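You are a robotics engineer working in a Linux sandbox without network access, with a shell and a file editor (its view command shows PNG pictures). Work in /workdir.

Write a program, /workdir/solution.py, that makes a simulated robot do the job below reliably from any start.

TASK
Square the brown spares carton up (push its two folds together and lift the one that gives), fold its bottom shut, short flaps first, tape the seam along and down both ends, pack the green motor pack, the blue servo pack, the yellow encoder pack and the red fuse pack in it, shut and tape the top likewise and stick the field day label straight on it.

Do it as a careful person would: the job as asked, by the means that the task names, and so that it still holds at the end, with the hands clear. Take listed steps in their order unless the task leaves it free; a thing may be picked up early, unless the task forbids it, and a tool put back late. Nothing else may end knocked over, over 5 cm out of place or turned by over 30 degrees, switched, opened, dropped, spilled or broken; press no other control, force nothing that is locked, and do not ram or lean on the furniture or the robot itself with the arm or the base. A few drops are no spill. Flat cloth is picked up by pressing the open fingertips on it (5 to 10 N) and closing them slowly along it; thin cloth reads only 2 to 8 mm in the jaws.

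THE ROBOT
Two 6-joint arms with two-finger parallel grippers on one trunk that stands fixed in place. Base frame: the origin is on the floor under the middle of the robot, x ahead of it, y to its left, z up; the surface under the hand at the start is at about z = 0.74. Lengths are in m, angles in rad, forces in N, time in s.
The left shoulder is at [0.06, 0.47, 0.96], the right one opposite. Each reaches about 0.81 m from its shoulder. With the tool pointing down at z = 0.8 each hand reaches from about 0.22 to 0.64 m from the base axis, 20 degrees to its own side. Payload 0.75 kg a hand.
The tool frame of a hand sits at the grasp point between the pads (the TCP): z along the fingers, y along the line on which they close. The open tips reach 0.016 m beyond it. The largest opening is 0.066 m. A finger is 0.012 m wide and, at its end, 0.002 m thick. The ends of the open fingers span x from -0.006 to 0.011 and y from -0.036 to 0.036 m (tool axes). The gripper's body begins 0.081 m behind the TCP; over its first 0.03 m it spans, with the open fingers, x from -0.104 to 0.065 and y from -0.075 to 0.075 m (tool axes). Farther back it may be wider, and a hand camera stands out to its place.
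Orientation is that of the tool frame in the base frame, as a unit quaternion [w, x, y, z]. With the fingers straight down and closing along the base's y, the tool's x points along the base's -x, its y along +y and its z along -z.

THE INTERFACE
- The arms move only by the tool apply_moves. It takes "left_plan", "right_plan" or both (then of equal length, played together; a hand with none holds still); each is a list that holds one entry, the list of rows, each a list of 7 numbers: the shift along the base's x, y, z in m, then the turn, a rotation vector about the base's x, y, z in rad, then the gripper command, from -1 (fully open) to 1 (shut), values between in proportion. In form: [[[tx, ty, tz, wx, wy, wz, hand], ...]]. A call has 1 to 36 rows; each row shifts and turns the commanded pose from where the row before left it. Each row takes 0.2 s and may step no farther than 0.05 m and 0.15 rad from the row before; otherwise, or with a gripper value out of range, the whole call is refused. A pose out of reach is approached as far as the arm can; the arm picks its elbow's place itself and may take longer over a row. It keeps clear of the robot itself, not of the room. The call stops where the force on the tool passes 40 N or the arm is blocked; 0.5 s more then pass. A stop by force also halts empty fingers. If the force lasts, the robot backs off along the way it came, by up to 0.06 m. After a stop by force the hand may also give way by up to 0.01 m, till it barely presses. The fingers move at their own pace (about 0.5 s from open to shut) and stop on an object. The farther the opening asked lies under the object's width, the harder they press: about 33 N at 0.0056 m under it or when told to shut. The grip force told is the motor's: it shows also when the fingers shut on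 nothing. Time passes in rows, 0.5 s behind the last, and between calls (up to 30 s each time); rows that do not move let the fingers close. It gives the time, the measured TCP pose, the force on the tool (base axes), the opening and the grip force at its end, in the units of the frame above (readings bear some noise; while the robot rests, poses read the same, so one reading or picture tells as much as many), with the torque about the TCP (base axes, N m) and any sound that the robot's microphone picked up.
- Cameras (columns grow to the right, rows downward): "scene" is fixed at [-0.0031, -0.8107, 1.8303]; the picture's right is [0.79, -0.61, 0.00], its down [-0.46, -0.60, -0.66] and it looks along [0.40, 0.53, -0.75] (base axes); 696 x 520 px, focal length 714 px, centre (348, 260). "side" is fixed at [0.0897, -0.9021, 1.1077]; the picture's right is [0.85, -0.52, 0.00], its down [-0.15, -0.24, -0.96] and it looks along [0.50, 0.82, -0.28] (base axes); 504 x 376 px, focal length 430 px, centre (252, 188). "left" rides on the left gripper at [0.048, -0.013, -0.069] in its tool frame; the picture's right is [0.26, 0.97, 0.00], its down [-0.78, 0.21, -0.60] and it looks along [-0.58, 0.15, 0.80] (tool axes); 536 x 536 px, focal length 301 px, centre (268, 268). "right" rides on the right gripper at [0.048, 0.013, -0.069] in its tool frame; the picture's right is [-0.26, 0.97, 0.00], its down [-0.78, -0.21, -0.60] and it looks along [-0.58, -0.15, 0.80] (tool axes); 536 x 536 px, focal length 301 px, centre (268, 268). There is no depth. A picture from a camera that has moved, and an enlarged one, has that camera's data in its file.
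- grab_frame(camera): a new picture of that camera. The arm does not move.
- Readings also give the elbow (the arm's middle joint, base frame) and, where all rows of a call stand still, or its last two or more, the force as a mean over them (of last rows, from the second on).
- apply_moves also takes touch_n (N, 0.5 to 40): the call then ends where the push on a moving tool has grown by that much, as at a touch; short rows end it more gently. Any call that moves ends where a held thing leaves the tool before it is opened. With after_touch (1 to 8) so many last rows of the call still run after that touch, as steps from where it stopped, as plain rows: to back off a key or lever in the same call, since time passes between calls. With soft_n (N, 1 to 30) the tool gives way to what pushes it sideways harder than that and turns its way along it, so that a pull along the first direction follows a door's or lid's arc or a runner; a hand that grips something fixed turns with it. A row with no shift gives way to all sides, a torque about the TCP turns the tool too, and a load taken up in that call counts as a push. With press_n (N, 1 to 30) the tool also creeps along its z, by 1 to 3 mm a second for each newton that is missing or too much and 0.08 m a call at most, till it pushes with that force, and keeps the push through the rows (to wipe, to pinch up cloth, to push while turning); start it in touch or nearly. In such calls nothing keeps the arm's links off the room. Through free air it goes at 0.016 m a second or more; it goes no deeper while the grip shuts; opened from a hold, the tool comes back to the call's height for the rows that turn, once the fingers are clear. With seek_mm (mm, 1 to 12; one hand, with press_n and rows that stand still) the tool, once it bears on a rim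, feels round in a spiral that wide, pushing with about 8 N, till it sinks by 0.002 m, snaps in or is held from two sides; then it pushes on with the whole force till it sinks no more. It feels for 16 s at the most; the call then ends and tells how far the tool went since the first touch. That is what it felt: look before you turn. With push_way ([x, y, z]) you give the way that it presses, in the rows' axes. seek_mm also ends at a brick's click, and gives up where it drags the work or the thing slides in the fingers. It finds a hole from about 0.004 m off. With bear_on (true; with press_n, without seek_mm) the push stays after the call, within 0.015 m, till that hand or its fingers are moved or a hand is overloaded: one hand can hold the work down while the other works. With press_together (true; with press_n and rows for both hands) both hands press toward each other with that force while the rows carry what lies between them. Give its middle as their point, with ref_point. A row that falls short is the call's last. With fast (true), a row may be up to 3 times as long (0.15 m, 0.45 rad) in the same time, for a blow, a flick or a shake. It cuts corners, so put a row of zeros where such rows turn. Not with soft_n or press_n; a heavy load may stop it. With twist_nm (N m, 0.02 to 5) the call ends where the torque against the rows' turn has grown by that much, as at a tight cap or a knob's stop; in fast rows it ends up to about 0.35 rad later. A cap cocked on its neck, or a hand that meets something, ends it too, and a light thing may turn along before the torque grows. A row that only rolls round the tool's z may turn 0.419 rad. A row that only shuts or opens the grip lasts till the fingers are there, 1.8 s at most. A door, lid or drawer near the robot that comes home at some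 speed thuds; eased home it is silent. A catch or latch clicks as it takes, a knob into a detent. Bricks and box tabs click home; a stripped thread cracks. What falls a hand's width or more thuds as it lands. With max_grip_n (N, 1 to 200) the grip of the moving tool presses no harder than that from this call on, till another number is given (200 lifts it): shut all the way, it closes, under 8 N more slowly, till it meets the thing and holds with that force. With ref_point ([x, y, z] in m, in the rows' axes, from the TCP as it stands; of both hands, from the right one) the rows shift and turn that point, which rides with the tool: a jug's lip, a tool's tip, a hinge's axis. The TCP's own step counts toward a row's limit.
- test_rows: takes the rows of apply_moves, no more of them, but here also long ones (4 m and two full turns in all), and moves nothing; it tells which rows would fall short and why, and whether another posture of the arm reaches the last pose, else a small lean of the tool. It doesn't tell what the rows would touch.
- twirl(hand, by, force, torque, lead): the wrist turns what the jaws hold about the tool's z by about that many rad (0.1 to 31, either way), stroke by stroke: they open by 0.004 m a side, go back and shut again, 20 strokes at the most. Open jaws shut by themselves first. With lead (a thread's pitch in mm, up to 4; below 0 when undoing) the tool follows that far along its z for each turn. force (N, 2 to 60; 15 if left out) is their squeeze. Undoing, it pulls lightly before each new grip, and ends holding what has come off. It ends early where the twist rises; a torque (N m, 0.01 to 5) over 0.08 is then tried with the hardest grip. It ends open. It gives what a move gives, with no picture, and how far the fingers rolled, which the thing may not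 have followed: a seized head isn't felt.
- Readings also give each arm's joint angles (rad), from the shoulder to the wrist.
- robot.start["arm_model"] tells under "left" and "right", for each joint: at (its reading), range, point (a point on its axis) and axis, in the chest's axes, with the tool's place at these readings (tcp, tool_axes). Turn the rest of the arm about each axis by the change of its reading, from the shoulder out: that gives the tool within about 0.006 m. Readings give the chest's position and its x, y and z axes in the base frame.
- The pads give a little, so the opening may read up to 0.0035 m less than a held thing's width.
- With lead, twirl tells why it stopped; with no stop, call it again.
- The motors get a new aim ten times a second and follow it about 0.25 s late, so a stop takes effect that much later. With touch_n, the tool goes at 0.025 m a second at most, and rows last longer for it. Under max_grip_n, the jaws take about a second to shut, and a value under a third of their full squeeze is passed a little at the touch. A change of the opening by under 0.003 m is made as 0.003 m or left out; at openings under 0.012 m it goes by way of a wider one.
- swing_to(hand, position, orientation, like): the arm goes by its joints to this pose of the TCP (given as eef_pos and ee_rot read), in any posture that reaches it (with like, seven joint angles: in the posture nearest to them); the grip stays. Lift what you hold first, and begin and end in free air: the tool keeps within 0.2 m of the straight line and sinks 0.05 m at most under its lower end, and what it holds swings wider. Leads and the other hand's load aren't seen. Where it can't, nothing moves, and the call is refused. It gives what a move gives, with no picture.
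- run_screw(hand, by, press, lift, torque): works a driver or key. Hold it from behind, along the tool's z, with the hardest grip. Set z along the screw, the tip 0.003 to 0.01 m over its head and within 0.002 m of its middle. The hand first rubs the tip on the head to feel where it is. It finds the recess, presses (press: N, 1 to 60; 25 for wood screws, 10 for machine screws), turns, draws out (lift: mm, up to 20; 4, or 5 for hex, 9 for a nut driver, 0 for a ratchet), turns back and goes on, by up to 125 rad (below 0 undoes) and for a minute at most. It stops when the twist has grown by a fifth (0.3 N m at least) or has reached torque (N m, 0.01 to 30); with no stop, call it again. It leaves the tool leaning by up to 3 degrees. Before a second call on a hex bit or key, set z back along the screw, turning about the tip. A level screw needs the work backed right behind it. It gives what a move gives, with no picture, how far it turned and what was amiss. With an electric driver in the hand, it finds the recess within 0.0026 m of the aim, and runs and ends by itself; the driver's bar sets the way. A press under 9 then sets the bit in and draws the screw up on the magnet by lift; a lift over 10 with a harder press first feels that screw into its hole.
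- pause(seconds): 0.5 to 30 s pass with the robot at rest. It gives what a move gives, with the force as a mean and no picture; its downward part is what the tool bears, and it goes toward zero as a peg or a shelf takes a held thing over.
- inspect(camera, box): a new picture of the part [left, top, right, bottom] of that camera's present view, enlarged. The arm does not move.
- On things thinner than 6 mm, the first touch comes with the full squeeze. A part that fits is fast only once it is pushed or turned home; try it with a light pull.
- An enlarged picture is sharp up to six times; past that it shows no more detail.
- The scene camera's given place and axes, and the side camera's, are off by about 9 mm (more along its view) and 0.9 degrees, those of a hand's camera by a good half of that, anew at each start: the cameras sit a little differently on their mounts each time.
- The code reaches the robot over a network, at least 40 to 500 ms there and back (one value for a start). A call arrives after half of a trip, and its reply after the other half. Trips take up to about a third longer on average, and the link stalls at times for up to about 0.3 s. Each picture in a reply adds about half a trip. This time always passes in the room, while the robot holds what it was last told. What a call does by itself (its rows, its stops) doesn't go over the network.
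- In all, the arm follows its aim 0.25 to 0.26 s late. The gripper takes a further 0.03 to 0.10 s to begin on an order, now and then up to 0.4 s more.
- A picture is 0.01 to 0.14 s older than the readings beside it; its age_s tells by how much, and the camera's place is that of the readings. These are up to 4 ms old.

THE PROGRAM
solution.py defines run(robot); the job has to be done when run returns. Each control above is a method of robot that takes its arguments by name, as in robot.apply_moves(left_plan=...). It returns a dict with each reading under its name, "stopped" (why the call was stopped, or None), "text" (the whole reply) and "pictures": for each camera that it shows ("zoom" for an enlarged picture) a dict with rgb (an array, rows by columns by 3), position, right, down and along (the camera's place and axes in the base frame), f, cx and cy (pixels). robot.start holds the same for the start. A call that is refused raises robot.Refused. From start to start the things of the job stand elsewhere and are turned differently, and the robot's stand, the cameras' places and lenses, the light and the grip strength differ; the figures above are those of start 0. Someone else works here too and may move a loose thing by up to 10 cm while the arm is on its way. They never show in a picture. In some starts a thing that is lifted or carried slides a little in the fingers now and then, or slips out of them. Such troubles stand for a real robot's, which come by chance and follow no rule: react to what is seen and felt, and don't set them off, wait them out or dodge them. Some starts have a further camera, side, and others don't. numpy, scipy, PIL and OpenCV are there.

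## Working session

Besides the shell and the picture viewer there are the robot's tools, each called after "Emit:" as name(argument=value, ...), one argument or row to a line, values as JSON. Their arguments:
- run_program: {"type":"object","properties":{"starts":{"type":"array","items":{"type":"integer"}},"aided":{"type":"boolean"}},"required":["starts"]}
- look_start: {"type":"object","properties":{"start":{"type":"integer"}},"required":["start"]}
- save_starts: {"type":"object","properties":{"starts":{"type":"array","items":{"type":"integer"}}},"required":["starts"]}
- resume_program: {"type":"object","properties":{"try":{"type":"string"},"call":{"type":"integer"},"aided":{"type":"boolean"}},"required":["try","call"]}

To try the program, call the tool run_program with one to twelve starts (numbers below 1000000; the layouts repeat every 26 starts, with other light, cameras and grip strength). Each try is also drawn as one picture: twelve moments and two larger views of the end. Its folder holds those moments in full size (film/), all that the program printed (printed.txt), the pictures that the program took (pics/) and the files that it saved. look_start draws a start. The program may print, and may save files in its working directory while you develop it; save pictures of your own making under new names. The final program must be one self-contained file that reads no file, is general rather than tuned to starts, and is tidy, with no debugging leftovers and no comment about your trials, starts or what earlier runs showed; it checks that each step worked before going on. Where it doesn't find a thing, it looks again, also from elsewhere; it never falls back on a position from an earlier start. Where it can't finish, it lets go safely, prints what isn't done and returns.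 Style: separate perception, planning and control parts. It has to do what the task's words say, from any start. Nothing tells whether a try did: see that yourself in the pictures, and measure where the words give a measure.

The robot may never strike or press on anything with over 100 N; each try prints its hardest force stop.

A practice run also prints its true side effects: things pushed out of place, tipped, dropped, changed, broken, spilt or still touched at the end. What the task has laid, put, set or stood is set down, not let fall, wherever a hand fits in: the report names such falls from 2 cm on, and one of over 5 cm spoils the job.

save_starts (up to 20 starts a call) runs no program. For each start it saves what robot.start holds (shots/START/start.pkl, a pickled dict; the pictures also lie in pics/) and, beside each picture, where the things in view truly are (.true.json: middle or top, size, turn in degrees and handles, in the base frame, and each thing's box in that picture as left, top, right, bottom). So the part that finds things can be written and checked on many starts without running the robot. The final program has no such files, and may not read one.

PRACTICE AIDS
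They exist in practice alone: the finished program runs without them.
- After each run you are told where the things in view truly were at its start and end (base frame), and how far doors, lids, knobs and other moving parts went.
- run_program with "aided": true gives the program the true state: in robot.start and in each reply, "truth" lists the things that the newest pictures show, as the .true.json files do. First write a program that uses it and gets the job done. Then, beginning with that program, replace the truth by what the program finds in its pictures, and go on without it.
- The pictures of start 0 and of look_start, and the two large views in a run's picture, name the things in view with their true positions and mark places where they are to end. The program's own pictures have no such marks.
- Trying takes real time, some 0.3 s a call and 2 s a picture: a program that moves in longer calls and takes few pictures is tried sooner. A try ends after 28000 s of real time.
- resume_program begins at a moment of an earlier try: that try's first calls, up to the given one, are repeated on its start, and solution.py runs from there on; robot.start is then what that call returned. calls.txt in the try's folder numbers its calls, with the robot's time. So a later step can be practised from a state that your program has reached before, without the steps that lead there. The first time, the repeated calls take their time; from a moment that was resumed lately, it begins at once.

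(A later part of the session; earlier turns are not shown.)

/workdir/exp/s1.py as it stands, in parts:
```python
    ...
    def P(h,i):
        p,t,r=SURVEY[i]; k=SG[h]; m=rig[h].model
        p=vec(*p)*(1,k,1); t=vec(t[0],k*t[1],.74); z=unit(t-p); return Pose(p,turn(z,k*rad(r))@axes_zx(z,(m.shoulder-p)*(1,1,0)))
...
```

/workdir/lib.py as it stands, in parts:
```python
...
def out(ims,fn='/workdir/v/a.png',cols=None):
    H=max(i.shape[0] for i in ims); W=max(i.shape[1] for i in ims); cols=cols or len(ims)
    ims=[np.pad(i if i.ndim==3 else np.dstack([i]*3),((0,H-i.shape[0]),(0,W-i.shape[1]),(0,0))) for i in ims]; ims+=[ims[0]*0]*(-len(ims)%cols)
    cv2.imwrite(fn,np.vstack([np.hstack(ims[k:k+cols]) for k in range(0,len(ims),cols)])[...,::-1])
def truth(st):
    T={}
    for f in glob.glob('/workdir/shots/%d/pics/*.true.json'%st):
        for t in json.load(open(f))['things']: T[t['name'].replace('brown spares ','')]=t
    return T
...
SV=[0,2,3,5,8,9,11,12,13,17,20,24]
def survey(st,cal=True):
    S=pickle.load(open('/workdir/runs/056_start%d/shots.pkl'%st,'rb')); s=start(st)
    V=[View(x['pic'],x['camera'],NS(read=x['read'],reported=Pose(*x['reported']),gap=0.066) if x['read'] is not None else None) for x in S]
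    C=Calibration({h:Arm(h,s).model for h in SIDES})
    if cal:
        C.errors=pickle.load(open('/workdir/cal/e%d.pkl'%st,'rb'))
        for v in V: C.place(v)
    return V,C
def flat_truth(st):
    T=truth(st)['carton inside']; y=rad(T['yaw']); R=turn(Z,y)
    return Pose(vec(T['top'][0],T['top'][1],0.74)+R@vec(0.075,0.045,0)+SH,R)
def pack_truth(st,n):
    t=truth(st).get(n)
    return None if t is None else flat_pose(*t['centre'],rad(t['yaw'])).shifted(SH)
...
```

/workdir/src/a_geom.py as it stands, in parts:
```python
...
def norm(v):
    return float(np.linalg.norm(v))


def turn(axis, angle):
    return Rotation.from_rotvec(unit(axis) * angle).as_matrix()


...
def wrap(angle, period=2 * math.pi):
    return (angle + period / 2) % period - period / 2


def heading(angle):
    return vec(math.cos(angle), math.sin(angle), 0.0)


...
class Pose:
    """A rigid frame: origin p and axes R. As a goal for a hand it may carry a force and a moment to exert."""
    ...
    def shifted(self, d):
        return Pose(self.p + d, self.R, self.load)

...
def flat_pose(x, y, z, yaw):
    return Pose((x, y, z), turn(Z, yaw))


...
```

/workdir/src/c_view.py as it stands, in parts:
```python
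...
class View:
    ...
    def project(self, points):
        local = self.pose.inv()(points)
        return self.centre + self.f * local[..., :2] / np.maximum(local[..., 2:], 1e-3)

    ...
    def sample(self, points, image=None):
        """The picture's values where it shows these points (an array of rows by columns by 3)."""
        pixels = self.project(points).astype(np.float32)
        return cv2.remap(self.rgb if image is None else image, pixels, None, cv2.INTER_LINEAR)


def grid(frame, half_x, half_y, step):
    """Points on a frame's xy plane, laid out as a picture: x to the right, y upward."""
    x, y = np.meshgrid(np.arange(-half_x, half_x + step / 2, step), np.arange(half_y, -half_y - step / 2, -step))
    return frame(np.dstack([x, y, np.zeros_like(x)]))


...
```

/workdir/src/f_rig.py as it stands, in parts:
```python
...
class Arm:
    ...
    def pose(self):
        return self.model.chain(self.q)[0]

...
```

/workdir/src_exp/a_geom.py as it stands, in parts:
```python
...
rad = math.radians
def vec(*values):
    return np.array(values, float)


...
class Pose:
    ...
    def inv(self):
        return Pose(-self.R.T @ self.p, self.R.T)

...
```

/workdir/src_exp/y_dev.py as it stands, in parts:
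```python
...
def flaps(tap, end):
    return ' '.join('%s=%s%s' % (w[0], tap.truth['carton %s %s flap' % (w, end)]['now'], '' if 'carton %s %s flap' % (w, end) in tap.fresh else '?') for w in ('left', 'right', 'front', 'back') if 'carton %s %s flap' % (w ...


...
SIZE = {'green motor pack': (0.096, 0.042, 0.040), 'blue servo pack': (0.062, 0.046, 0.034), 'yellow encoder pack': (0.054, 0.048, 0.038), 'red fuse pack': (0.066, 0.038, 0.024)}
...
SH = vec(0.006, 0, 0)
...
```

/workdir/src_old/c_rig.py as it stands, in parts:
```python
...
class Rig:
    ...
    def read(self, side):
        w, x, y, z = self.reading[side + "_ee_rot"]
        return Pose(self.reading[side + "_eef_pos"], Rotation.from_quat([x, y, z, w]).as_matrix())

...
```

View /workdir/v/a.png

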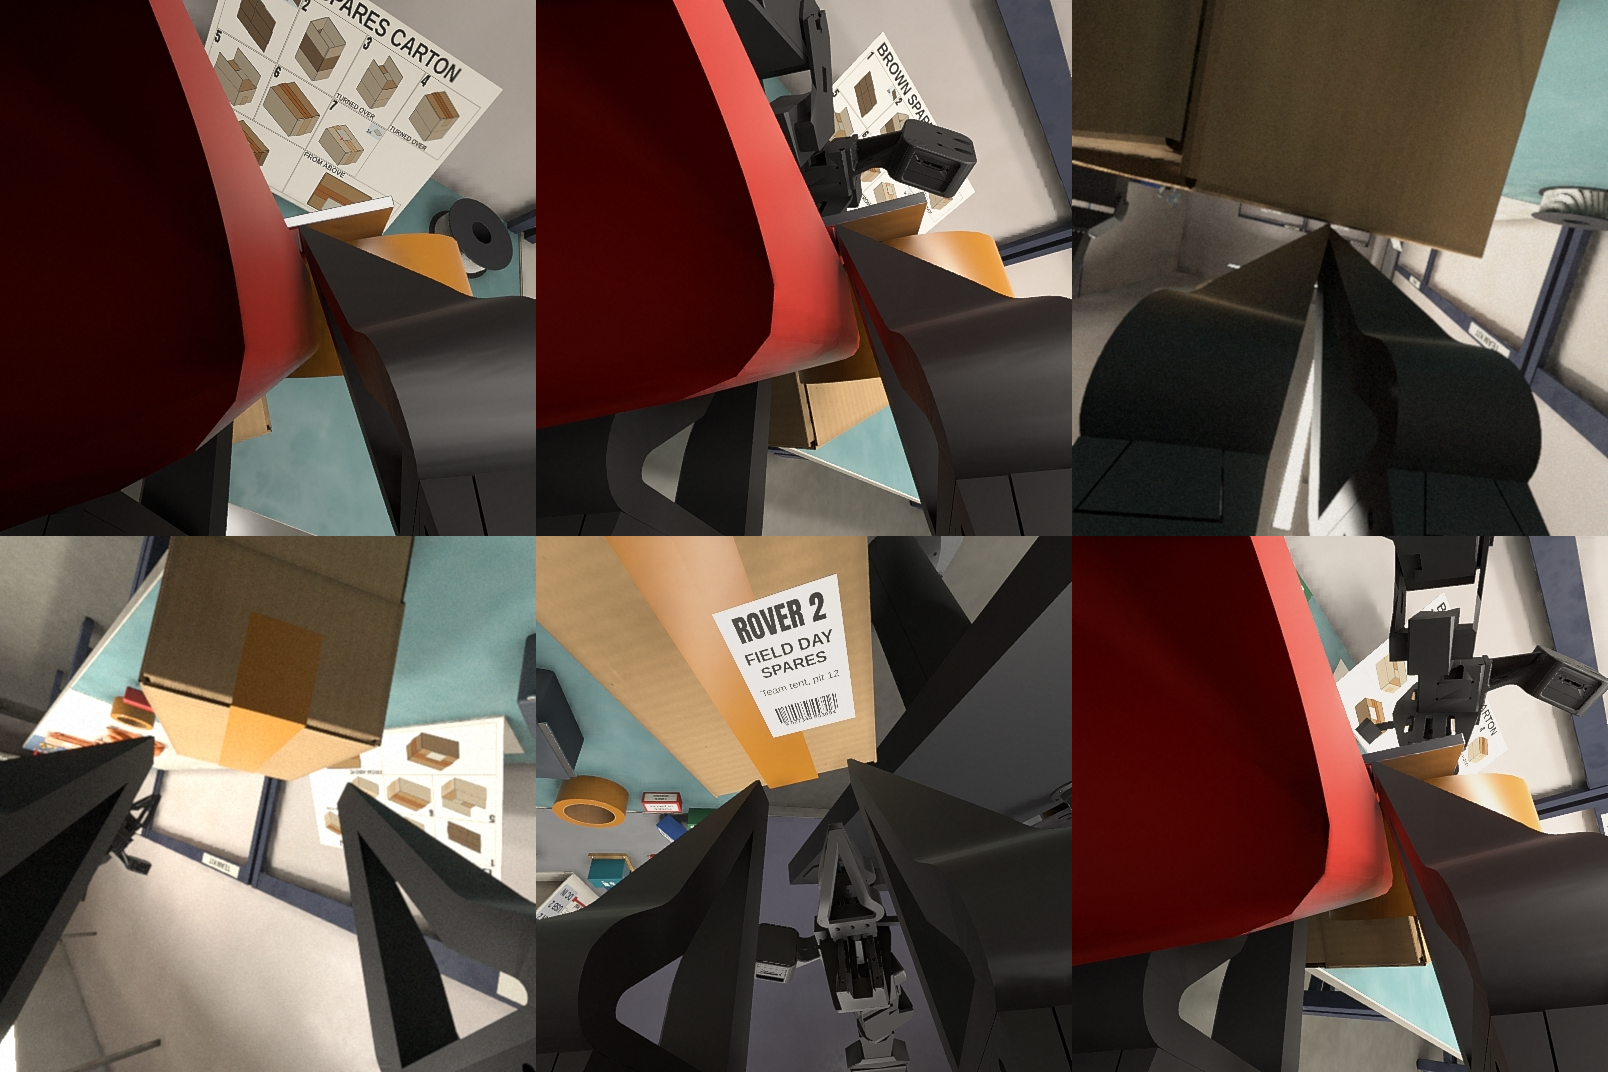

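```bash
cd /workdir && cat > src/b_things.py <<'E'


# ======================================================================
# The things of the job
# ======================================================================

TABLE = 0.74


class Block:
    """A box with its middle at a pose."""

    SIGNS = np.array(list(itertools.product((-0.5, 0.5), repeat=3)))

    def __init__(self, pose, size):
        self.pose, self.size = pose, np.array(size, float)

    @classmethod
    def spanning(cls, frame, *ranges):
        return cls(frame * Pose(np.mean(ranges, 1)), np.ptp(ranges, 1))

    def corners(self):
        return self.pose(self.SIGNS * self.size)

    def distance(self, points):
        """How far points are outside the box; negative inside."""
        beyond = np.abs(self.pose.inv()(points)) - self.size / 2
        return np.linalg.norm(np.maximum(beyond, 0), axis=-1) + np.minimum(beyond.max(-1), 0)


def standing_on(level, size, x, y, yaw):
    return Block(flat_pose(x, y, level + size[2] / 2, yaw), size)


def drum(frame, x, y, radius, low, high):
    """Points round an upright cylinder."""
    return frame([vec(x, y, z) + radius * heading(k * math.pi / 12) for k in range(24) for z in (low, high)])


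PACKS = {"green": (0.096, 0.042, 0.040), "blue": (0.062, 0.046, 0.034),
         "yellow": (0.054, 0.048, 0.038), "red": (0.066, 0.038, 0.024)}

# The carton: its walls between the creases, and its flaps. The short flaps hinge a little nearer the middle.
LONG, SHORT, TALL, FLAP, BOARD = 0.22, 0.15, 0.102, 0.075, 0.0035
INSET = 0.004
END, SIDE = LONG / 2 + BOARD, SHORT / 2 + BOARD  # from the standing carton's middle to its outer faces


def sleeve(frame, angle):
    """The corners of the lying carton, with its short walls raised by an angle.

    The frame is on the table under the long wall that lies on it; x runs to the fold that lifts, y to the top end.
    """
    rise = SHORT * vec(math.cos(angle), 0, math.sin(angle))
    width = TALL / 2 + FLAP - INSET / 2
    return frame([vec(x, y, z) + k * rise for x in (-LONG / 2 - 0.001, LONG / 2 + 0.001) for y in (-width, width)
                  for k, z in ((0, 0.0), (1, 2 * BOARD))])


class Carton:
    """The standing carton. Its frame is on the table under its middle: x across the seam, y along it.

    The upper flaps' angles (0 upright, a quarter turn shut) are those at +y, -y, +x and -x.
    """

    def __init__(self, frame, inverted, flaps):
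        self.frame, self.inverted, self.flaps = frame, inverted, np.array(flaps, float)
        self.hinge = TALL + (FLAP if inverted else BOARD / 2)
        self.top = self.hinge + BOARD / 2

    def moved(self, frame):
        return Carton(frame, self.inverted, self.flaps)

    def folded(self, *degrees):
        return Carton(self.frame, self.inverted, np.radians(degrees))

    def blocks(self):
        parts = [Block.spanning(self.frame, (-SIDE, SIDE), (-END, END), (0, self.hinge))]
        for k, angle in enumerate(self.flaps):
            reach, width, height = (END, SHORT, self.hinge - INSET) if k < 2 else (SIDE, LONG, self.hinge)
            hinge = (self.frame * flat_pose(0, 0, height, rad((90, -90, 0, 180)[k]))
                     * Pose((reach - BOARD / 2, 0, 0), turn(Y, -angle)))
            parts.append(Block.spanning(hinge, (-BOARD / 2, BOARD / 2), (-width / 2, width / 2), (0, FLAP)))
        return parts


# The tape gun in its own frame, as it lies: x from the handle to the roller, z up along the roll's axis.
GUN_LEVEL = 0.029
GUN_WEIGHT = 4.5
GUN_HUB = vec(0.034, 0.008, 0)
GUN_ROLLER, ROLLER_RADIUS = vec(0.1415, -0.0505, 0), 0.012


def gun_handle(frame):
    return Block.spanning(frame, (-0.152, -0.031), (-0.0285, -0.0075), (-0.018, 0.027))


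def gun_blocks(frame):
    return [gun_handle(frame), Block.spanning(frame, (-0.03, 0.088), (-0.046, 0.062), (-0.029, 0.029)),
            Block.spanning(frame, (0.08, 0.154), (-0.063, -0.02), (-0.029, 0.029))]


# The label in its own frame: x runs from its free end to the end that sticks on the feeder.
LABEL = (0.093, 0.062, 0.0)
FEEDER_HEIGHT = 0.075


def feeder_block(label):
    return Block.spanning(label, (-0.022, 0.096), (-0.045, 0.045), (-FEEDER_HEIGHT, 0))
E
cat > src/d_see.py <<'E'


# ======================================================================
# Perception: colours and shapes
# ======================================================================

MAT_COLOUR = vec(112, 140, 139)

# Hue (degrees), its tolerance and the least saturation, in the plane of log(red/green) and log(blue/green).
HUES = {"green": (214, 16, 0.33), "blue": (132, 26, 0.27), "yellow": (275, 12, 0.45), "red": (353, 24, 0.38),
        "brown": (299, 30, 0.17), "orange": (295, 16, 0.62), "mat": (183, 24, 0.09)}


def ramp(values, width):
    return np.clip(0.5 + values / width, 0, 1)


def white_balance(views):
    """The gains that give the mat its usual colour in these pictures of one camera."""
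    pixels = np.concatenate([view.rgb[::4, ::4][view.clear[::4, ::4] > 0] for view in views]) + 2.0
    red, blue = np.log(pixels[:, [0, 2]] / pixels[:, [1]]).T
    mat = (np.abs(red + 0.23) < 0.14) & (np.abs(blue) < 0.15) & (pixels[:, 1] > 70)
    return MAT_COLOUR / np.median(pixels[mat], 0) if mat.sum() > 200 else np.ones(3)


class Sight:
    """A placed picture, read as how far each pixel is of each colour."""

    def __init__(self, view, gains):
        self.view = view
        rgb = (cv2.GaussianBlur(view.rgb.astype(np.float32), (0, 0), 0.7) + 2) * gains.astype(np.float32)
        red, blue = np.log(rgb[..., 0] / rgb[..., 1]), np.log(rgb[..., 2] / rgb[..., 1])
        self.hue, self.saturation = np.degrees(np.arctan2(blue, red)), np.hypot(red, blue)
        self.light = rgb.max(2) / MAT_COLOUR.max()
        self.known = {}

    def colour(self, name):
        if name not in self.known:
            if name == "white":
                share = ramp(0.16 - self.saturation, 0.06) * ramp(self.light - 1.25, 0.2)
            elif name == "bench":
                share = ramp(0.07 - self.saturation, 0.03) * ramp(0.3 - np.abs(self.light - 1.0), 0.1)
            else:
                hue, tolerance, least = HUES[name]
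                share = (ramp(tolerance - np.abs(wrap(self.hue - hue, 360)), 8) * ramp(self.saturation - least, least / 2)
                         * ramp(self.light - 0.2, 0.1))
                if name == "mat":
                    share *= ramp(0.42 - self.saturation, 0.06) * ramp(self.light - 0.4, 0.1)
            self.known[name] = (share * self.view.clear).astype(np.float32)
        return self.known[name]

    def evidence(self, name):
        """From 1 where a thing of this colour shows, to -1 where the table does. Print on it counts half."""
        key = "evidence of " + name
        if key not in self.known:
            own, mat = self.colour(name), self.colour("mat")
            if name == "white":
                own = cv2.morphologyEx(own, cv2.MORPH_CLOSE, np.ones((9, 9)))
            elif name in PACKS:
                own = np.maximum(own, 0.5 * enclosed(own > 0.5) * (1 - mat))
            against = np.maximum(np.maximum(mat, 0.5 * self.colour("bench")), 0.25)
            self.known[key] = ((own - against * np.clip(1 - 2 * own, 0, 1) ** 0.5) * self.view.clear).astype(np.float32)
        return self.known[key]


def enclosed(mask):
    """The convex hulls of a mask's patches."""
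    hulls = np.zeros(mask.shape, np.uint8)
    joined = cv2.morphologyEx(mask.astype(np.uint8), cv2.MORPH_CLOSE, np.ones((5, 5)))
    for outline in cv2.findContours(joined, cv2.RETR_EXTERNAL, cv2.CHAIN_APPROX_SIMPLE)[0]:
        cv2.fillConvexPoly(hulls, cv2.convexHull(outline), 1)
    return hulls


def silhouette(view, pieces):
    """What convex pieces cover in a picture: the slices of their window and a mask of it."""
    local = [view.pose.inv()(points) for points in pieces]
    outlines = [view.centre + view.f * p[:, :2] / np.maximum(p[:, 2:], 0.004) for p in local if p[:, 2].max() > 0.01]
    every = np.concatenate(outlines or [np.zeros((1, 2))])
    low, high = (np.clip(corner, 0, view.clear.shape[::-1]).astype(int) for corner in (every.min(0), every.max(0) + 2))
    mask = np.zeros((high - low)[::-1], np.uint8)
    if mask.size:
        for outline in outlines:
            cv2.fillConvexPoly(mask, cv2.convexHull(((outline - low) * 16).astype(np.int32)), 1, shift=4)
    return (slice(low[1], high[1]), slice(low[0], high[0])), mask


def covered(sights, pieces, image):
    """The sum over all pictures of image(sight) within the pieces' silhouette."""
    total = 0.0
    for sight in sights:
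        window, mask = silhouette(sight.view, pieces)
        if mask.size:
            total += float(np.einsum("ij,ij->", image(sight)[window], mask))
    return total


def share(sights, pieces, image):
    """The mean of image(sight) over the pieces' silhouettes."""
    return covered(sights, pieces, image) / max(covered(sights, pieces, lambda s: s.view.clear.astype(np.float32)), 50)


def best_sights(sights, pieces, count):
    """The pictures that show most of the pieces."""
    areas = [covered([sight], pieces, lambda s: s.view.clear.astype(np.float32)) for sight in sights]
    return [sights[k] for k in np.argsort(areas)[::-1][:count] if areas[k] > 100]


def climb(score, start, steps, halvings=5):
    """Pattern search for the values with the best score."""
    best, steps = np.array(start, float), np.array(steps, float)
    top = score(best)
    for _ in range(halvings + 1):
        for _ in range(12):
            before = best
            for step in np.diag(steps):
                for trial in (best + step, best - step):
                    if (value := score(trial)) > top:
                        best, top = trial, value
                        break
            if best is before:
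                break
            if (value := score(2 * best - before)) > top:
                best, top = 2 * best - before, value
        steps = steps / 2
    return best


def fit_shape(sights, colour, shape, start, steps, count=6):
    """The values for which shape(values), a list of convex pieces, covers the colour best; and how well (0 to 1)."""
    sights = best_sights(sights, shape(start), count)
    values = climb(lambda v: covered(sights, shape(v), lambda s: s.evidence(colour)), start, steps)
    return values, share(sights, shape(values), lambda s: s.evidence(colour))


# The part of the table that the arms can reach, as a frame and its half sizes.
WORK_AREA = flat_pose(0.5, -0.1, TABLE, 0), 0.3, 0.75


def seen_from_above(sights, points, image):
    """The mean of image(sight) at points over the pictures that show them, and the number of those."""
    total, count = np.zeros(points.shape[:2]), np.zeros(points.shape[:2])
    for sight in sights:
        view = sight.view
        way = view.pose.p - points
        shown = view.sample(points, view.clear) * (way[..., 2] > 0.3 * np.linalg.norm(way, axis=2))
        shown = shown * (way @ view.pose.R[:, 2] < 0)
        total += shown * view.sample(points, image(sight))
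        count += shown
    return total / np.maximum(count, 1), count


def likely_places(sights, colour, size, height, count=3, step=0.004):
    """Where a rectangle of this colour may lie at a height over the table: the best (x, y, yaw)."""
    area, half_x, half_y = WORK_AREA
    points = grid(area.shifted(Z * height), half_x, half_y, step)
    mean, shown = seen_from_above(sights, points, lambda s: s.evidence(colour))
    mean = (mean * shown / (shown + 0.5)).astype(np.float32)
    half = step * round((norm(size[:2]) / 2 + 0.015) / step)
    cells = grid(Pose(), half, half, step)
    yaws, scores = np.radians(np.arange(-90, 90, 7.5)), []
    for yaw in yaws:
        distance = Block(flat_pose(0, 0, 0, yaw), (size[0], size[1], 1)).distance(cells)
        inside, ring = distance < 0, (distance > 0.005) & (distance < 0.015)
        scores.append(cv2.filter2D(mean, -1, inside / inside.sum())
                      - 0.7 * cv2.filter2D(np.maximum(mean, 0), -1, ring / ring.sum()))
    score, turned, places = np.max(scores, 0), np.argmax(scores, 0), []
    while len(places) < count and score.max() > 0.1:
        cell = np.unravel_index(score.argmax(), score.shape)
        places.append((*points[cell][:2], yaws[turned[cell]]))
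        score[np.linalg.norm(points - points[cell], axis=2) < 0.7 * size[0]] = 0
    return places


# ======================================================================
# Perception: the things. Each finder returns None where the pictures don't show its thing.
# ======================================================================


def find_pack(sights, name):
    """The pack as a block on the table, on whichever face it lies; the block's x is its longer side."""
    a, b, c = PACKS[name]
    found = []
    for place in likely_places(sights, name, (a, b), c / 2):
        near = best_sights(sights, [standing_on(TABLE, (a, b, c), *place).corners()], 5)
        fits = []
        for size, favour in (((a, b, c), 1.0), ((a, c, b), 0.93), ((b, c, a), 0.9)):
            values, _ = fit_shape(near, name, lambda v: [standing_on(TABLE, size, *v).corners()], place,
                                  (0.006, 0.006, 0.15))
            block = standing_on(TABLE, size, *values)
            fits.append((favour * covered(near, [block.corners()], lambda s: s.evidence(name)), block))
        block = max(fits, key=lambda fit: fit[0])[1]
        quality = share(near, [block.corners()], lambda s: s.evidence(name))
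        printed = share(near, [block.corners()], lambda s: s.view.clear * ramp(0.3 - s.saturation, 0.1)
                        * ramp(s.light - 0.6, 0.2) * (1 - s.colour("mat")))
        if quality > 0.3 and printed > 0.1:
            found.append((quality, block))
    return max(found, key=lambda fit: fit[0])[1] if found else None


def find_flat_carton(sights):
    """The frame of the flat carton. The slits between its upper flaps tell which way round it lies."""
    for x, y, yaw in likely_places(sights, "brown", (LONG + SHORT, TALL + 2 * FLAP), 0.005, 2, 0.008):
        shape = lambda v: [sleeve(flat_pose(*v[:2], TABLE, v[2]) * Pose((-SHORT / 2, 0, 0)), 0.03)]
        (x, y, yaw), quality = fit_shape(sights, "brown", shape, (x, y, yaw), (0.008, 0.008, 0.06))
        if quality > 0.7:
            frames = [flat_pose(x, y, TABLE, yaw + k) * Pose((-SHORT / 2, 0, 0)) for k in (0, math.pi)]
            return min(frames, key=lambda frame: slit_light(sights, frame))
    return None


def slit_light(sights, frame):
    darkest = []
    for y in (-0.09, 0.09):
        points = grid(frame * Pose((SHORT - LONG / 2, y, 0.01)), 0.012, 0.02, 0.001)
        mean, shown = seen_from_above(sights, points, lambda s: s.light)
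        if shown.min() > 0:
            darkest.append(mean.mean(0).min() / np.median(mean))
    return min(darkest, default=1.0)


def find_sleeve(sights, frame):
    """The lying carton near a frame: its frame and the angle of its short walls."""
    shape = lambda v: [sleeve(flat_pose(*v[:2], TABLE, v[2]), v[3])]
    fits = [fit_shape(sights, "brown", shape, (*frame.p[:2], frame.yaw, rad(a)), (0.012, 0.012, 0.08, 0.2))
            for a in (20, 85)]
    values, quality = max(fits, key=lambda fit: covered(sights, shape(fit[0]), lambda s: s.evidence("brown")))
    return (flat_pose(*values[:2], TABLE, values[2]), values[3]) if quality > 0.6 else None


def find_carton(sights, guess):
    """The standing carton near a guess. Flaps that its outline doesn't show keep their guessed angles."""
    def carton(v):
        return Carton(flat_pose(*v[:2], TABLE, v[2]), guess.inverted, np.minimum(v[3:], math.pi / 2))

    values, quality = fit_shape(sights, "brown", lambda v: [block.corners() for block in carton(v).blocks()],
                                (*guess.frame.p[:2], guess.frame.yaw, *guess.flaps), (0.012, 0.012, 0.08) + (0.15,) * 4)
    return carton(values) if quality > 0.6 else None


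def gun_red_parts(frame):
    return [drum(frame, *GUN_HUB[:2], 0.0365, 0.026, 0.027), gun_handle(frame).corners()]


def find_gun(sights):
    """The frame of the lying tape gun, from its red hub and handle."""
    shape = lambda v: gun_red_parts(flat_pose(*v[:2], TABLE + GUN_LEVEL, v[2]) * Pose(-GUN_HUB))
    found = []
    for x, y, _ in likely_places(sights, "red", (0.065, 0.065), GUN_LEVEL + 0.026, 4):
        roll = [drum(Pose((x, y, TABLE)), 0, 0, 0.054, 0, 0.054)]
        near = best_sights(sights, roll, 6)
        if share(near, roll, lambda s: s.colour("orange")) > 0.25:
            yaw = max(np.radians(range(0, 360, 6)),
                      key=lambda yaw: covered(near, shape((x, y, yaw)), lambda s: s.colour("red")))
            found.append(fit_shape(near, "red", shape, (x, y, yaw), (0.004, 0.004, 0.05)))
    values, quality = max(found, key=lambda fit: fit[1], default=(None, 0))
    return flat_pose(*values[:2], TABLE + GUN_LEVEL, values[2]) * Pose(-GUN_HUB) if quality > 0.45 else None


def find_label(sights):
    """The frame of the label on its feeder, whose dark top shows beyond the label's stuck end."""
    level = TABLE + FEEDER_HEIGHT
    found = []
    for place in likely_places(sights, "white", LABEL, FEEDER_HEIGHT, 5):
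        (x, y, yaw), quality = fit_shape(sights, "white", lambda v: [standing_on(level, LABEL, *v).corners()], place,
                                         (0.004, 0.004, 0.08))
        for frame in (flat_pose(x, y, level, yaw + k) for k in (0, math.pi)):
            beyond = grid(frame * Pose((0.068, 0, 0)), 0.012, 0.025, 0.004)
            dark = seen_from_above(sights, beyond, lambda s: ramp(0.7 - s.light, 0.2))[0].mean()
            if quality > 0.45 and dark > 0.6:
                found.append((quality + dark, frame))
    return max(found, key=lambda fit: fit[0])[1] if found else None
E
python3 - <<'E'
s=open('/workdir/lib.py').read()
s+='''
def sights(st):
    V,C=survey(st); g={c:white_balance([v for v in V if v.camera==c]) for c in C.CAMERAS}
    return [Sight(v,g[v.camera]) for v in V]
def draw(im,v,pieces,col=(255,0,255)):
    for p in pieces:
        if (v.pose.inv()(p)[:,2]>0.01).all(): cv2.polylines(im,[cv2.convexHull((v.project(p)*16).astype(np.int32))],True,col,1,cv2.LINE_AA,4)
    return im
'''
open('/workdir/lib.py','w').write(s)
E
cat > t10.py <<'E'
exec(open('lib.py').read())
import time,sys
GT={0:None}
for st in ([int(a) for a in sys.argv[1:]] or SV):
    S=sights(st); T=truth(st); t=time.time(); o=''; R={}
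    for n in SIZE:
        b=R[n.split()[0]]=find_pack(S,n.split()[0]); P=pack_truth(st,n)
        o+=' %s:'%n[0]+('None' if b is None else 'nt' if P is None else '%d,%d,%d%s'%(*(1000*(b.pose.p-P.p)[:2]).round(),round(math.degrees(wrap(b.pose.yaw-P.yaw,math.pi))),'' if np.allclose(b.size,SIZE[n]) else 'TUMBLED'))
    t1=time.time()-t
    F=R['flat']=find_flat_carton(S); P=flat_truth(st)*Pose((-0.075,0,0)); o+=' c:'+('None' if F is None else '%d,%d,%.1f (%.2f %.2f)'%(*(1000*(F.p-P.p)[:2]).round(),math.degrees(wrap(F.yaw-P.yaw)),slit_light(S,F),slit_light(S,F*flat_pose(0.15,0,0,math.pi))))
    L=R['label']=find_label(S); tt=T['field day label']; o+=' l:'+('None' if L is None else '%d,%d,%.1f'%(*(1000*(L.p-tt['centre']-SH)[:2]).round(),math.degrees(wrap(L.yaw-rad(tt['yaw']+90)))))
    G=R['gun']=find_gun(S); o+=' g:'+('None' if G is None else '%.3f,%.3f,%.1f'%(*(G.p-SH)[:2],math.degrees(wrap(G.yaw))))
    print(st,'%.0f/%.0fs'%(t1,time.time()-t),o,flush=True)
    pickle.dump(R,open('cal/w%d.pkl'%st,'wb'))
E
python3 t10.py
```

```text
0 2/3s  g:-2,-1,0 b:-3,0,-1 y:-3,-2,-2 r:-2,-1,0 c:-5,0,0.2 (0.57 0.99) l:-3,-1,-0.7 g:0.546,-0.586,1.4
2 2/3s  g:367,143,13 b:1,-2,1 y:-1,-4,0 r:0,-3,0 c:-2,-4,0.7 (0.86 1.00) l:1,-7,-2.1 g:0.570,-0.549,-6.4
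3 2/3s  g:358,157,36 b:-14,-2,0 y:-12,-2,-1 r:-13,-2,-2 c:-17,-4,1.1 (0.63 0.99) l:-14,-2,-0.6 g:0.480,-0.709,2.9
5 2/3s  g:-8,-1,0 b:-7,-3,0 y:-6,-4,-1 r:None c:-8,-1,-0.6 (0.72 0.99) l:-8,-2,-0.6 g:0.541,-0.630,19.3
8 2/3s  g:428,72,83 b:-5,-5,0 y:-5,-3,-1 r:-2,-5,-1 c:-7,-2,-1.8 (0.62 0.97) l:-3,-6,-1.1 g:0.424,-0.630,13.3
9 2/3s  g:488,77,39 b:-6,4,0 y:-6,3,1 r:None c:-4,5,0.6 (0.60 0.99) l:-7,6,0.6 g:0.496,-0.657,9.1
11 2/3s  g:0,0,-1 b:-1,1,0 y:0,1,0 r:0,0,0 c:-1,0,0.1 (0.63 0.99) l:0,-2,-0.6 g:0.503,-0.484,0.0
12 2/3s  g:-1,-1,0 b:-1,-2,-1 y:-2,-2,0 r:-1,-4,0 c:-3,-8,-0.6 (0.50 0.99) l:0,-2,-1.4 g:0.589,-0.497,0.0
13 2/3s  g:1,-3,0 b:0,-3,0 y:1,-3,0 r:1,-4,-1 c:-7,-5,-0.7 (0.52 0.99) l:-1,-3,-1.0 g:0.527,-0.684,-0.3
17 2/3s  g:457,67,-58 b:-9,-2,-1 y:-7,-2,0 r:-6,-2,-1 c:-10,-3,-0.9 (0.62 0.98) l:-7,-1,-0.3 g:0.458,-0.647,2.8
20 2/3s  g:-6,6,-1 b:-5,3,0 y:-6,3,0 r:-7,5,1 c:-6,2,0.1 (0.53 0.99) l:-4,3,-0.1 g:0.554,-0.558,9.5
24 2/3s  g:-1,2,0 b:-1,2,0 y:-1,3,1 r:-2,1,0 c:-1,1,1.9 (0.61 0.99) l:-1,1,-0.1 g:0.520,-0.571,0.2
```

```bash
cd /workdir && cat > t11.py <<'E'
exec(open('lib.py').read())
ims=[]
for st in (24,12):
    S=sights(st); R=pickle.load(open('cal/w%d.pkl'%st,'rb')); P=[sleeve(R['flat'],0.03)]
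    for s in best_sights(S,P,4):
        ims.append(draw(s.view.rgb.copy(),s.view,P)[:300,:536])
for st in (5,9):
    S=sights(st); b=Block(pack_truth(st,'red fuse pack').shifted(-SH),PACKS['red']); print(likely_places(S,'red',PACKS['red'][:2],0.012),b.pose.p)
    for s in best_sights(S,[b.corners()],2):
        u=s.view.project(b.pose.p).astype(int); im=draw(s.view.rgb.copy(),s.view,[b.corners()]); e=np.dstack([(s.evidence('red')*127+128).astype(np.uint8)]*3); w=np.s_[max(u[1]-60,0):u[1]+60,max(u[0]-65,0):u[0]+65]
        ims.append(cv2.resize(np.hstack([im[w],e[w]]),None,fx=2,fy=2))
out(ims,cols=3)
E
python3 t11.py
```

```text
[(np.float64(0.8000000000000005), np.float64(0.4139999999999998), np.float64(-1.5707963267948966)), (np.float64(0.5080000000000002), np.float64(-0.6780000000000012), np.float64(0.5235987755982988)), (np.float64(0.8000000000000005), np.float64(0.46199999999999986), np.float64(-1.5707963267948966))] [0.351 0.148 0.752]
[(np.float64(0.8000000000000005), np.float64(0.4259999999999998), np.float64(-1.5707963267948966)), (np.float64(0.8000000000000005), np.float64(0.4939999999999999), np.float64(-1.5707963267948966)), (np.float64(0.45200000000000023), np.float64(-0.6980000000000012), np.float64(0.2617993877991494))] [0.369 0.132 0.752]
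```

View /workdir/v/a.png

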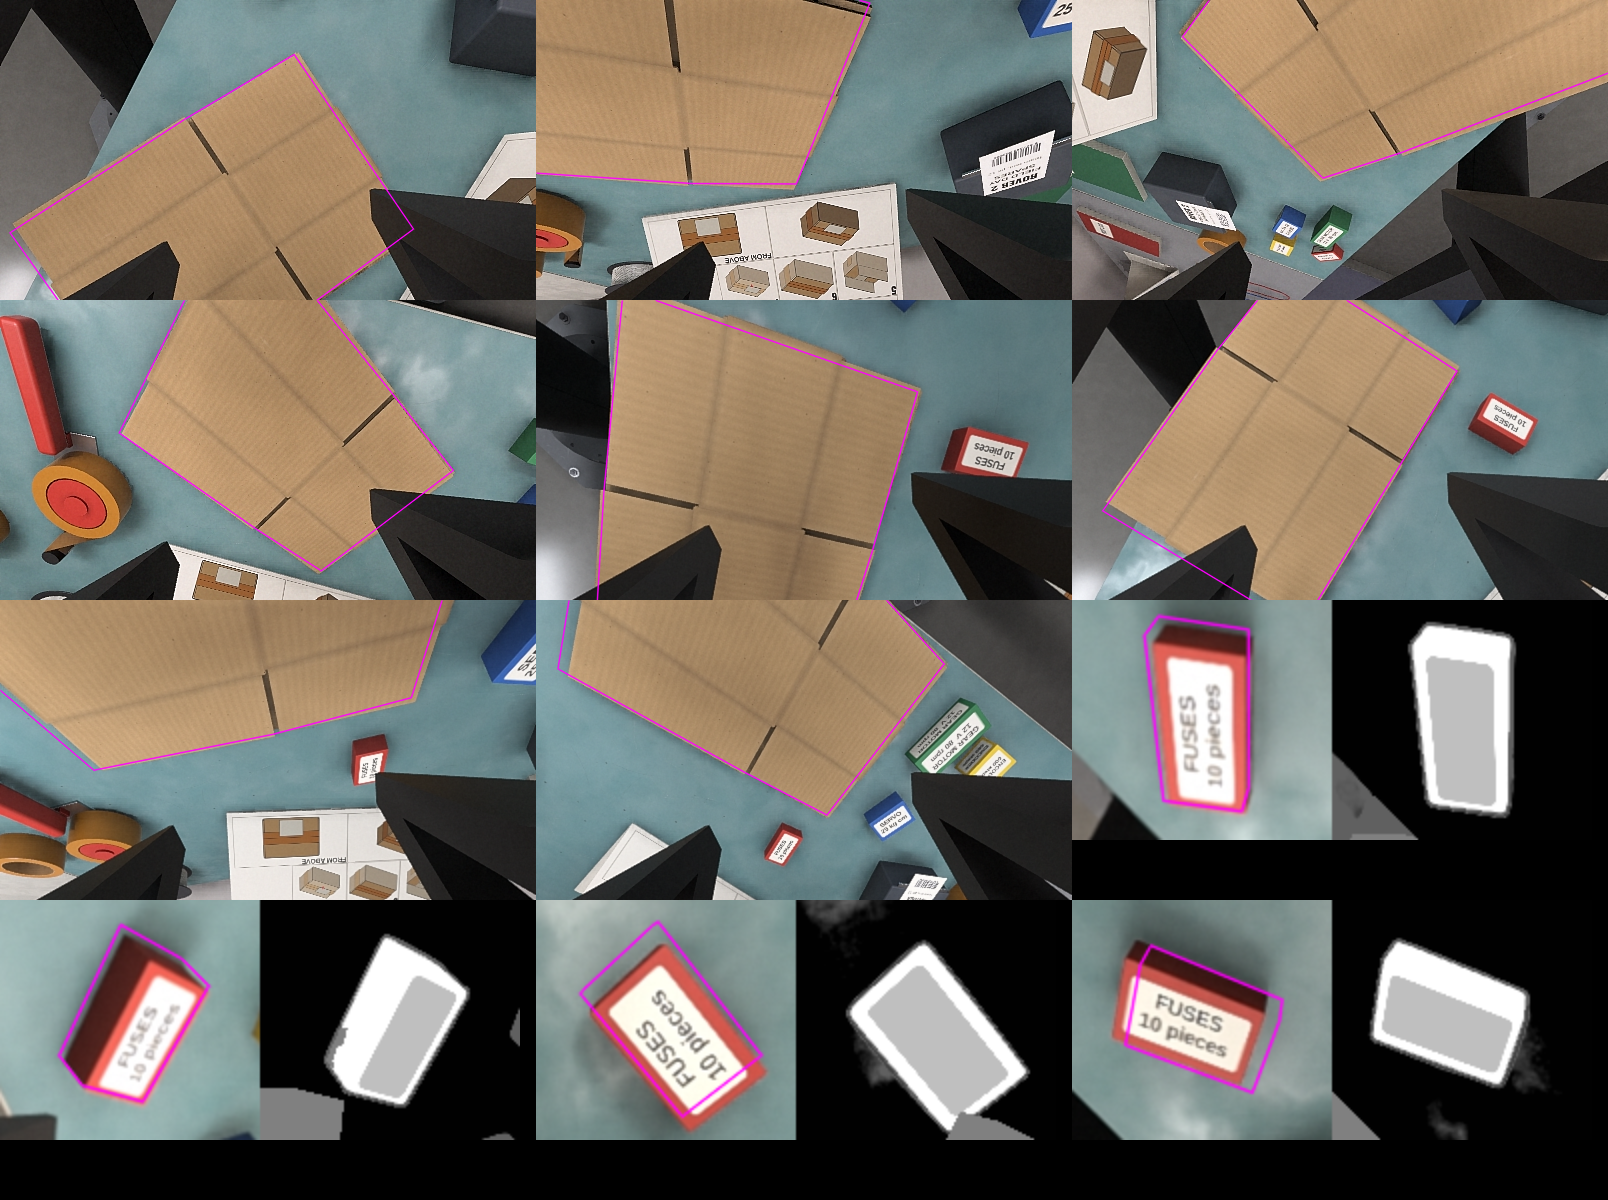

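```bash
cd /workdir && python3 - <<'E'
s=open('src/d_see.py').read()
s=s.replace("WORK_AREA = flat_pose(0.5, -0.1, TABLE, 0), 0.3, 0.75","WORK_AREA = flat_pose(0.48, -0.1, TABLE, 0), 0.28, 0.75")
s=s.replace('''    mean = (mean * shown / (shown + 0.5)).astype(np.float32)
''','''    mean = (mean * shown / (shown + 0.5)).astype(np.float32)
    near = np.minimum(*(np.hypot(points[..., 0] - 0.06, points[..., 1] - y) for y in (0.47, -0.47))) < 0.76
''')
s=s.replace("np.max(scores, 0), np.argmax","np.max(scores, 0) * near * (points[..., 0] < 0.7), np.argmax")
s=s.replace('''            self.known[key] = ((own - against * np.clip(1 - 2 * own, 0, 1) ** 0.5) * self.view.clear).astype(np.float32)
''','''            signed = (own - against * np.clip(1 - 2 * own, 0, 1) ** 0.5) * self.view.clear
            self.known[key] = cv2.GaussianBlur(signed.astype(np.float32), (0, 0), 1.3)
''')
s=s.replace("likely_places(sights, name, (a, b), c / 2)","likely_places(sights, name, (a, b), c / 2, 5)")
open('src/d_see.py','w').write(s)
E
cat > t12.py <<'E'
exec(open('lib.py').read())
A=[];B=[];Gs=[];Ls=[]
for st in SV:
    S=sights(st); R=pickle.load(open('cal/w%d.pkl'%st,'rb')); F=R['flat']
    def sh(v):
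        f=flat_pose(*v[:2],TABLE,v[2])
        return [f([(x,y,z) for x,zs in ((-.11-e,(v[7],v[7]+v[8])),(.26+e,(v[7]+.005,v[7]+v[8]+.005))) for z in zs for y in (-w,w)]) for e,w in ((v[3],v[4]),(v[5],v[6]))]
    ss=best_sights(S,[sleeve(F,0.03)],8)
    v=climb(lambda v:covered(ss,sh(v),lambda s:s.evidence('brown')),(*F.p[:2],F.yaw,.002,.051,-.002,.125,0,.008),(.004,.004,.02)+(.003,)*6); A.append(v[3:]*1000)
    P=flat_truth(st)*Pose((-0.075,0,0)); print(st,(v[:2]-P.p[:2])*1000,round(math.degrees(wrap(v[2]-P.yaw)),1),A[-1].round(1))
    G=R['gun']
    def sg(v):
        f=flat_pose(*v[:2],TABLE+GUN_LEVEL,v[2]); return [drum(f,*GUN_HUB[:2],v[3],v[4]-0.001,v[4]),Block.spanning(f,v[5:7],v[7:9],v[9:11]).corners()]
    ss=best_sights(S,gun_red_parts(G),6)
    v=climb(lambda v:covered(ss,sg(v),lambda s:s.evidence('red')),(*G.p[:2],G.yaw,.0365,.027,-0.152,-0.031,-0.0285,-0.0075,-0.018,0.027),(.002,.002,.01)+(.002,)*8); Gs.append(v[3:]*1000)
    L=R['label']
    def sl(v): return [Block(flat_pose(*v[:3],v[3]),(v[4],v[5],0)).corners()]
    ss=best_sights(S,sl((*L.p,L.yaw,.09,.06)),6); v=climb(lambda v:covered(ss,sl(v),lambda s:s.evidence('white')),(*L.p,L.yaw,.093,.062),(.002,.002,.002,.02,.002,.002)); Ls.append(v[[2,4,5]]*1000)
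print(np.median(A,0),np.std(A,0)); print(np.median(Gs,0),np.std(Gs,0)); print(np.median(Ls,0),np.std(Ls,0))
E
python3 t12.py
```

```text
0 [-3.9925 -1.144 ] 0.4 [  1.1  48.9  -2.7 125.9  -1.1   7.7]
2 [-1.3325 -3.8241] -0.1 [  0.5  50.6  -2.8 126.4   1.8   8. ]
3 [-15.081   -1.8615] -0.2 [  1.   50.2  -2.2 126.5   1.9   4.3]
5 [-9.1563 -1.2547] -0.1 [  0.7  49.9  -3.1 125.8   0.2   7.8]
8 [-6.1034 -4.0797] -0.6 [  0.   49.3  -3.1 126.9   1.8   6.5]
9 [-3.8437  4.9953] 0.8 [  0.7  51.6  -2.7 126.5  -0.4   7.2]
11 [-4.3546 -1.9543] 0.0 [  1.   50.2  -2.  128.3   0.    8. ]
12 [-3.7055 -2.4244] -0.7 [  0.   48.6  -3.4 127.4  -0.7   8. ]
13 [-1.7117 -2.8985] -0.5 [  0.   50.6  -3.2 126.   -0.8   8. ]
17 [-9.8821 -2.7511] -0.3 [ -0.1  48.7  -3.7 125.9   1.7   8. ]
20 [-6.9534  2.4225] -0.0 [  0.5  48.3  -3.1 128.   -6.8  12.5]
24 [0.074  2.6838] 0.6 [  0.9  51.2  -2.  126.7   0.8   8. ]
[  0.5938  50.0156  -2.9375 126.5      0.0938   8.    ] [0.4016 1.0258 0.5273 0.7876 2.2809 1.7381]
[  37.1875   26.75   -153.25    -25.9375  -26.625    -7.875   -16.5312   17.625 ] [0.575  2.0747 2.2406 1.0617 1.7311 1.7974 3.6633 4.0422]
[815.5312  94.875   63.4375] [1.576  0.6999 0.6263]
```

```bash
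cd /workdir && python3 - <<'E'
s=open('src/b_things.py').read()
a=s.index('def sleeve'); b=s.index('class Carton')
s=s[:a]+'''def sleeve(frame, angle):
    """The lying carton, with its short walls raised by an angle: the corners of its walls and of its flaps.

    The frame is on the table under the long wall that lies on it; x runs to the fold that lifts, y to the top end.
    """
    rise = SHORT * vec(math.cos(angle), 0, math.sin(angle))
    bulge = BOARD * math.sin(angle)
    return [frame([vec(x, y, z) + k * rise for x in (-length, length) for y in (-width, width)
                   for z in (0, 2 * BOARD + 0.001) for k in (0, 1)])
            for length, width in ((LONG / 2 + bulge, TALL / 2), (LONG / 2 + bulge - 0.003, TALL / 2 + FLAP - 0.001))]


'''+s[b:]
s=s.replace("(-0.152, -0.031), (-0.0285, -0.0075), (-0.018, 0.027)","(-0.153, -0.027), (-0.0265, -0.008), (-0.017, 0.017)").replace("vec(0.034, 0.008, 0)","vec(0.0345, 0.008, 0)")
open('src/b_things.py','w').write(s)
s=open('src/d_see.py').read()
a=s.index('def find_flat_carton'); b=s.index('def slit_light')
s=s[:a]+'''def find_flat_carton(sights):
    """The frame of the flat carton. The slits between its upper flaps tell which way round it lies."""
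    def frame(v):
        return flat_pose(*v[:2], TABLE, v[2]) * Pose((-SHORT / 2, 0, 0))

    def fitted(start):
        return fit_shape(sights, "brown", lambda v: sleeve(frame(v), FLAT), start, (0.008, 0.008, 0.06), 8)

    for place in likely_places(sights, "brown", (LONG + SHORT, TALL + 2 * FLAP), 0.005, 2, 0.008):
        values, quality = fitted(place)
        if quality > 0.7:
            values = min((values, values + Z * math.pi), key=lambda v: slit_light(sights, frame(v)))
            return frame(fitted(values)[0])
    return None


'''+s[b:]
s=s.replace("shape = lambda v: [sleeve(flat_pose(*v[:2], TABLE, v[2]), v[3])]","shape = lambda v: sleeve(flat_pose(*v[:2], TABLE, v[2]), v[3])")
s+='''

def table_edge(sights):
    """The x of the table's front edge."""
    points = grid(flat_pose(0.32, -0.1, TABLE, 0), 0.14, 0.35, 0.002)
    mat = seen_from_above(sights, points, lambda s: s.colour("mat"))[0] > 0.3
    return float(np.percentile(points[0, mat.argmax(1), 0][mat.any(1)], 30))


def clutter(sights, edge, known, step=0.01):
    """Points that fill whatever stands on the table besides the known blocks: the room that no picture sees through."""
    area, half_x, half_y = WORK_AREA
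    ground = grid(area, half_x, half_y, step / 2)
    bare = lambda s: np.maximum(s.colour("mat"), s.colour("bench"))
    taken = (seen_from_above(sights, ground, bare)[0] < 0.3) & (ground[..., 0] > edge + 0.012)
    for block in known:
        taken &= block.distance(np.dstack([ground[..., :2], np.full(taken.shape, block.pose.p[2])])) > 0.012
    taken = cv2.morphologyEx(taken.astype(np.uint8), cv2.MORPH_OPEN, np.ones((2, 2)))
    columns, points = ground[::2, ::2][taken[::2, ::2] > 0][None], []
    for height in np.arange(0, 0.4, step):
        if columns.size:
            points.append(columns[0] + Z * height)
            mat, count = seen_from_above(sights, columns + Z * (height + step), lambda s: s.colour("mat"))
            bench, _ = seen_from_above(sights, columns + Z * (height + step), lambda s: s.colour("bench"))
            columns = columns[:, (count * (mat + 0.3 * bench))[0] < 0.8]
    return np.concatenate(points or [np.zeros((1, 3))])
'''
open('src/d_see.py','w').write(s)
s=open('src/b_things.py').read()
s=s.replace("INSET = 0.004\n","INSET = 0.004\nFLAT = 0.03  # the angle of the short walls as it comes\n")
open('src/b_things.py','w').write(s)
E
python3 t10.py; cat > t13.py <<'E'
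exec(open('lib.py').read())
ims=[]
for st in SV:
    S=sights(st); R=pickle.load(open('cal/w%d.pkl'%st,'rb')); edge=table_edge(S)
    K=[R[n] for n in PACKS]+gun_blocks(R['gun'])+[feeder_block(R['label']),Block(R['label'],LABEL),Block.spanning(R['flat'],(-.11,.26),(-.126,.126),(0,.012))]
    P=clutter(S,edge,K); R['edge']=edge; R['clutter']=P; pickle.dump(R,open('cal/w%d.pkl'%st,'wb'))
    step=0.003; F=flat_pose(0.48,-0.1,TABLE,rad(-90)); G=grid(F,0.78,0.3,step)
    im=np.dstack([seen_from_above(S,G,lambda s:s.view.rgb[...,k].astype(np.float32))[0] for k in range(3)]).astype(np.uint8).copy()
    px=lambda p:(np.c_[(F.inv()(p)[:,0]+.78),(.3-F.inv()(p)[:,1])]/step).round().astype(np.int32)
    for u,p in zip(px(P),P): h=p[2]-TABLE; cv2.circle(im,tuple(map(int,u)),1,(0,0,255) if h<0.025 else (0,255,0) if h<0.065 else (255,255,0) if h<0.12 else (255,0,0),-1)
    for b in K: cv2.polylines(im,[cv2.convexHull(px(b.corners()))],True,(255,0,255),1)
    cv2.polylines(im,[px(np.array([(edge,-1,0),(edge,1,0)]))],False,(255,255,255),1); cv2.putText(im,'%d %.3f'%(st,edge),(3,190),0,0.5,(255,255,0),2); ims.append(im)
out(ims,cols=3)
E
python3 t13.py
```

```text
0 2/3s  g:-2,-1,0 b:-3,-1,0 y:-3,-2,-2 r:-2,-1,0 c:-5,-1,0.4 (0.58 0.99) l:-3,-1,-1.0 g:0.546,-0.587,1.2
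2 2/3s  g:1,-4,0 b:1,-2,1 y:-1,-4,0 r:0,-3,0 c:-1,-4,-0.1 (0.87 1.00) l:1,-6,-0.2 g:0.570,-0.551,-6.0
3 2/3s  g:-14,-1,0 b:-14,-2,0 y:-12,-2,-1 r:-13,-2,-1 c:-16,-2,-0.3 (0.63 0.99) l:-14,-3,-1.1 g:0.480,-0.710,5.5
5 2/3s  g:-8,-1,0 b:-7,-3,0 y:-6,-4,0 r:-6,-4,0 c:-9,-1,0.0 (0.72 0.99) l:-8,-2,-0.3 g:0.542,-0.632,22.2
8 2/3s  g:-3,-4,0 b:-5,-5,0 y:-5,-3,-1 r:-2,-6,0 c:-6,-4,-0.9 (0.63 0.97) l:-3,-6,-1.1 g:0.425,-0.631,15.6
9 2/3s  g:-8,6,0 b:-6,4,0 y:-6,3,2 r:-8,6,0 c:-4,5,0.9 (0.59 0.99) l:-8,6,0.3 g:0.496,-0.658,11.6
11 2/3s  g:-1,0,-1 b:-1,1,0 y:0,1,-1 r:0,0,0 c:-3,-2,-0.2 (0.64 0.99) l:0,-2,-0.7 g:0.502,-0.484,0.2
12 2/3s  g:-1,-1,0 b:-2,-2,1 y:-2,-2,1 r:-1,-4,0 c:-3,-3,-1.0 (0.50 0.99) l:0,-2,-1.4 g:0.589,-0.498,0.1
13 2/3s  g:1,-2,0 b:0,-3,-1 y:1,-3,0 r:0,-4,0 c:-2,-3,-0.5 (0.52 0.99) l:0,-3,-0.3 g:0.526,-0.685,1.4
17 2/3s  g:-7,-2,-2 b:-8,-2,0 y:-7,-2,0 r:-6,-2,-1 c:-9,-2,-0.4 (0.62 0.98) l:-7,-2,-0.3 g:0.457,-0.648,5.1
20 2/3s  g:-6,6,-1 b:-5,3,0 y:-6,2,0 r:-7,5,1 c:-6,1,0.1 (0.53 0.99) l:-5,3,-0.1 g:0.554,-0.559,9.9
24 2/3s  g:-1,2,0 b:-1,2,0 y:-1,3,1 r:-2,1,1 c:0,3,0.6 (0.60 1.00) l:-1,2,0.0 g:0.520,-0.571,1.3
```

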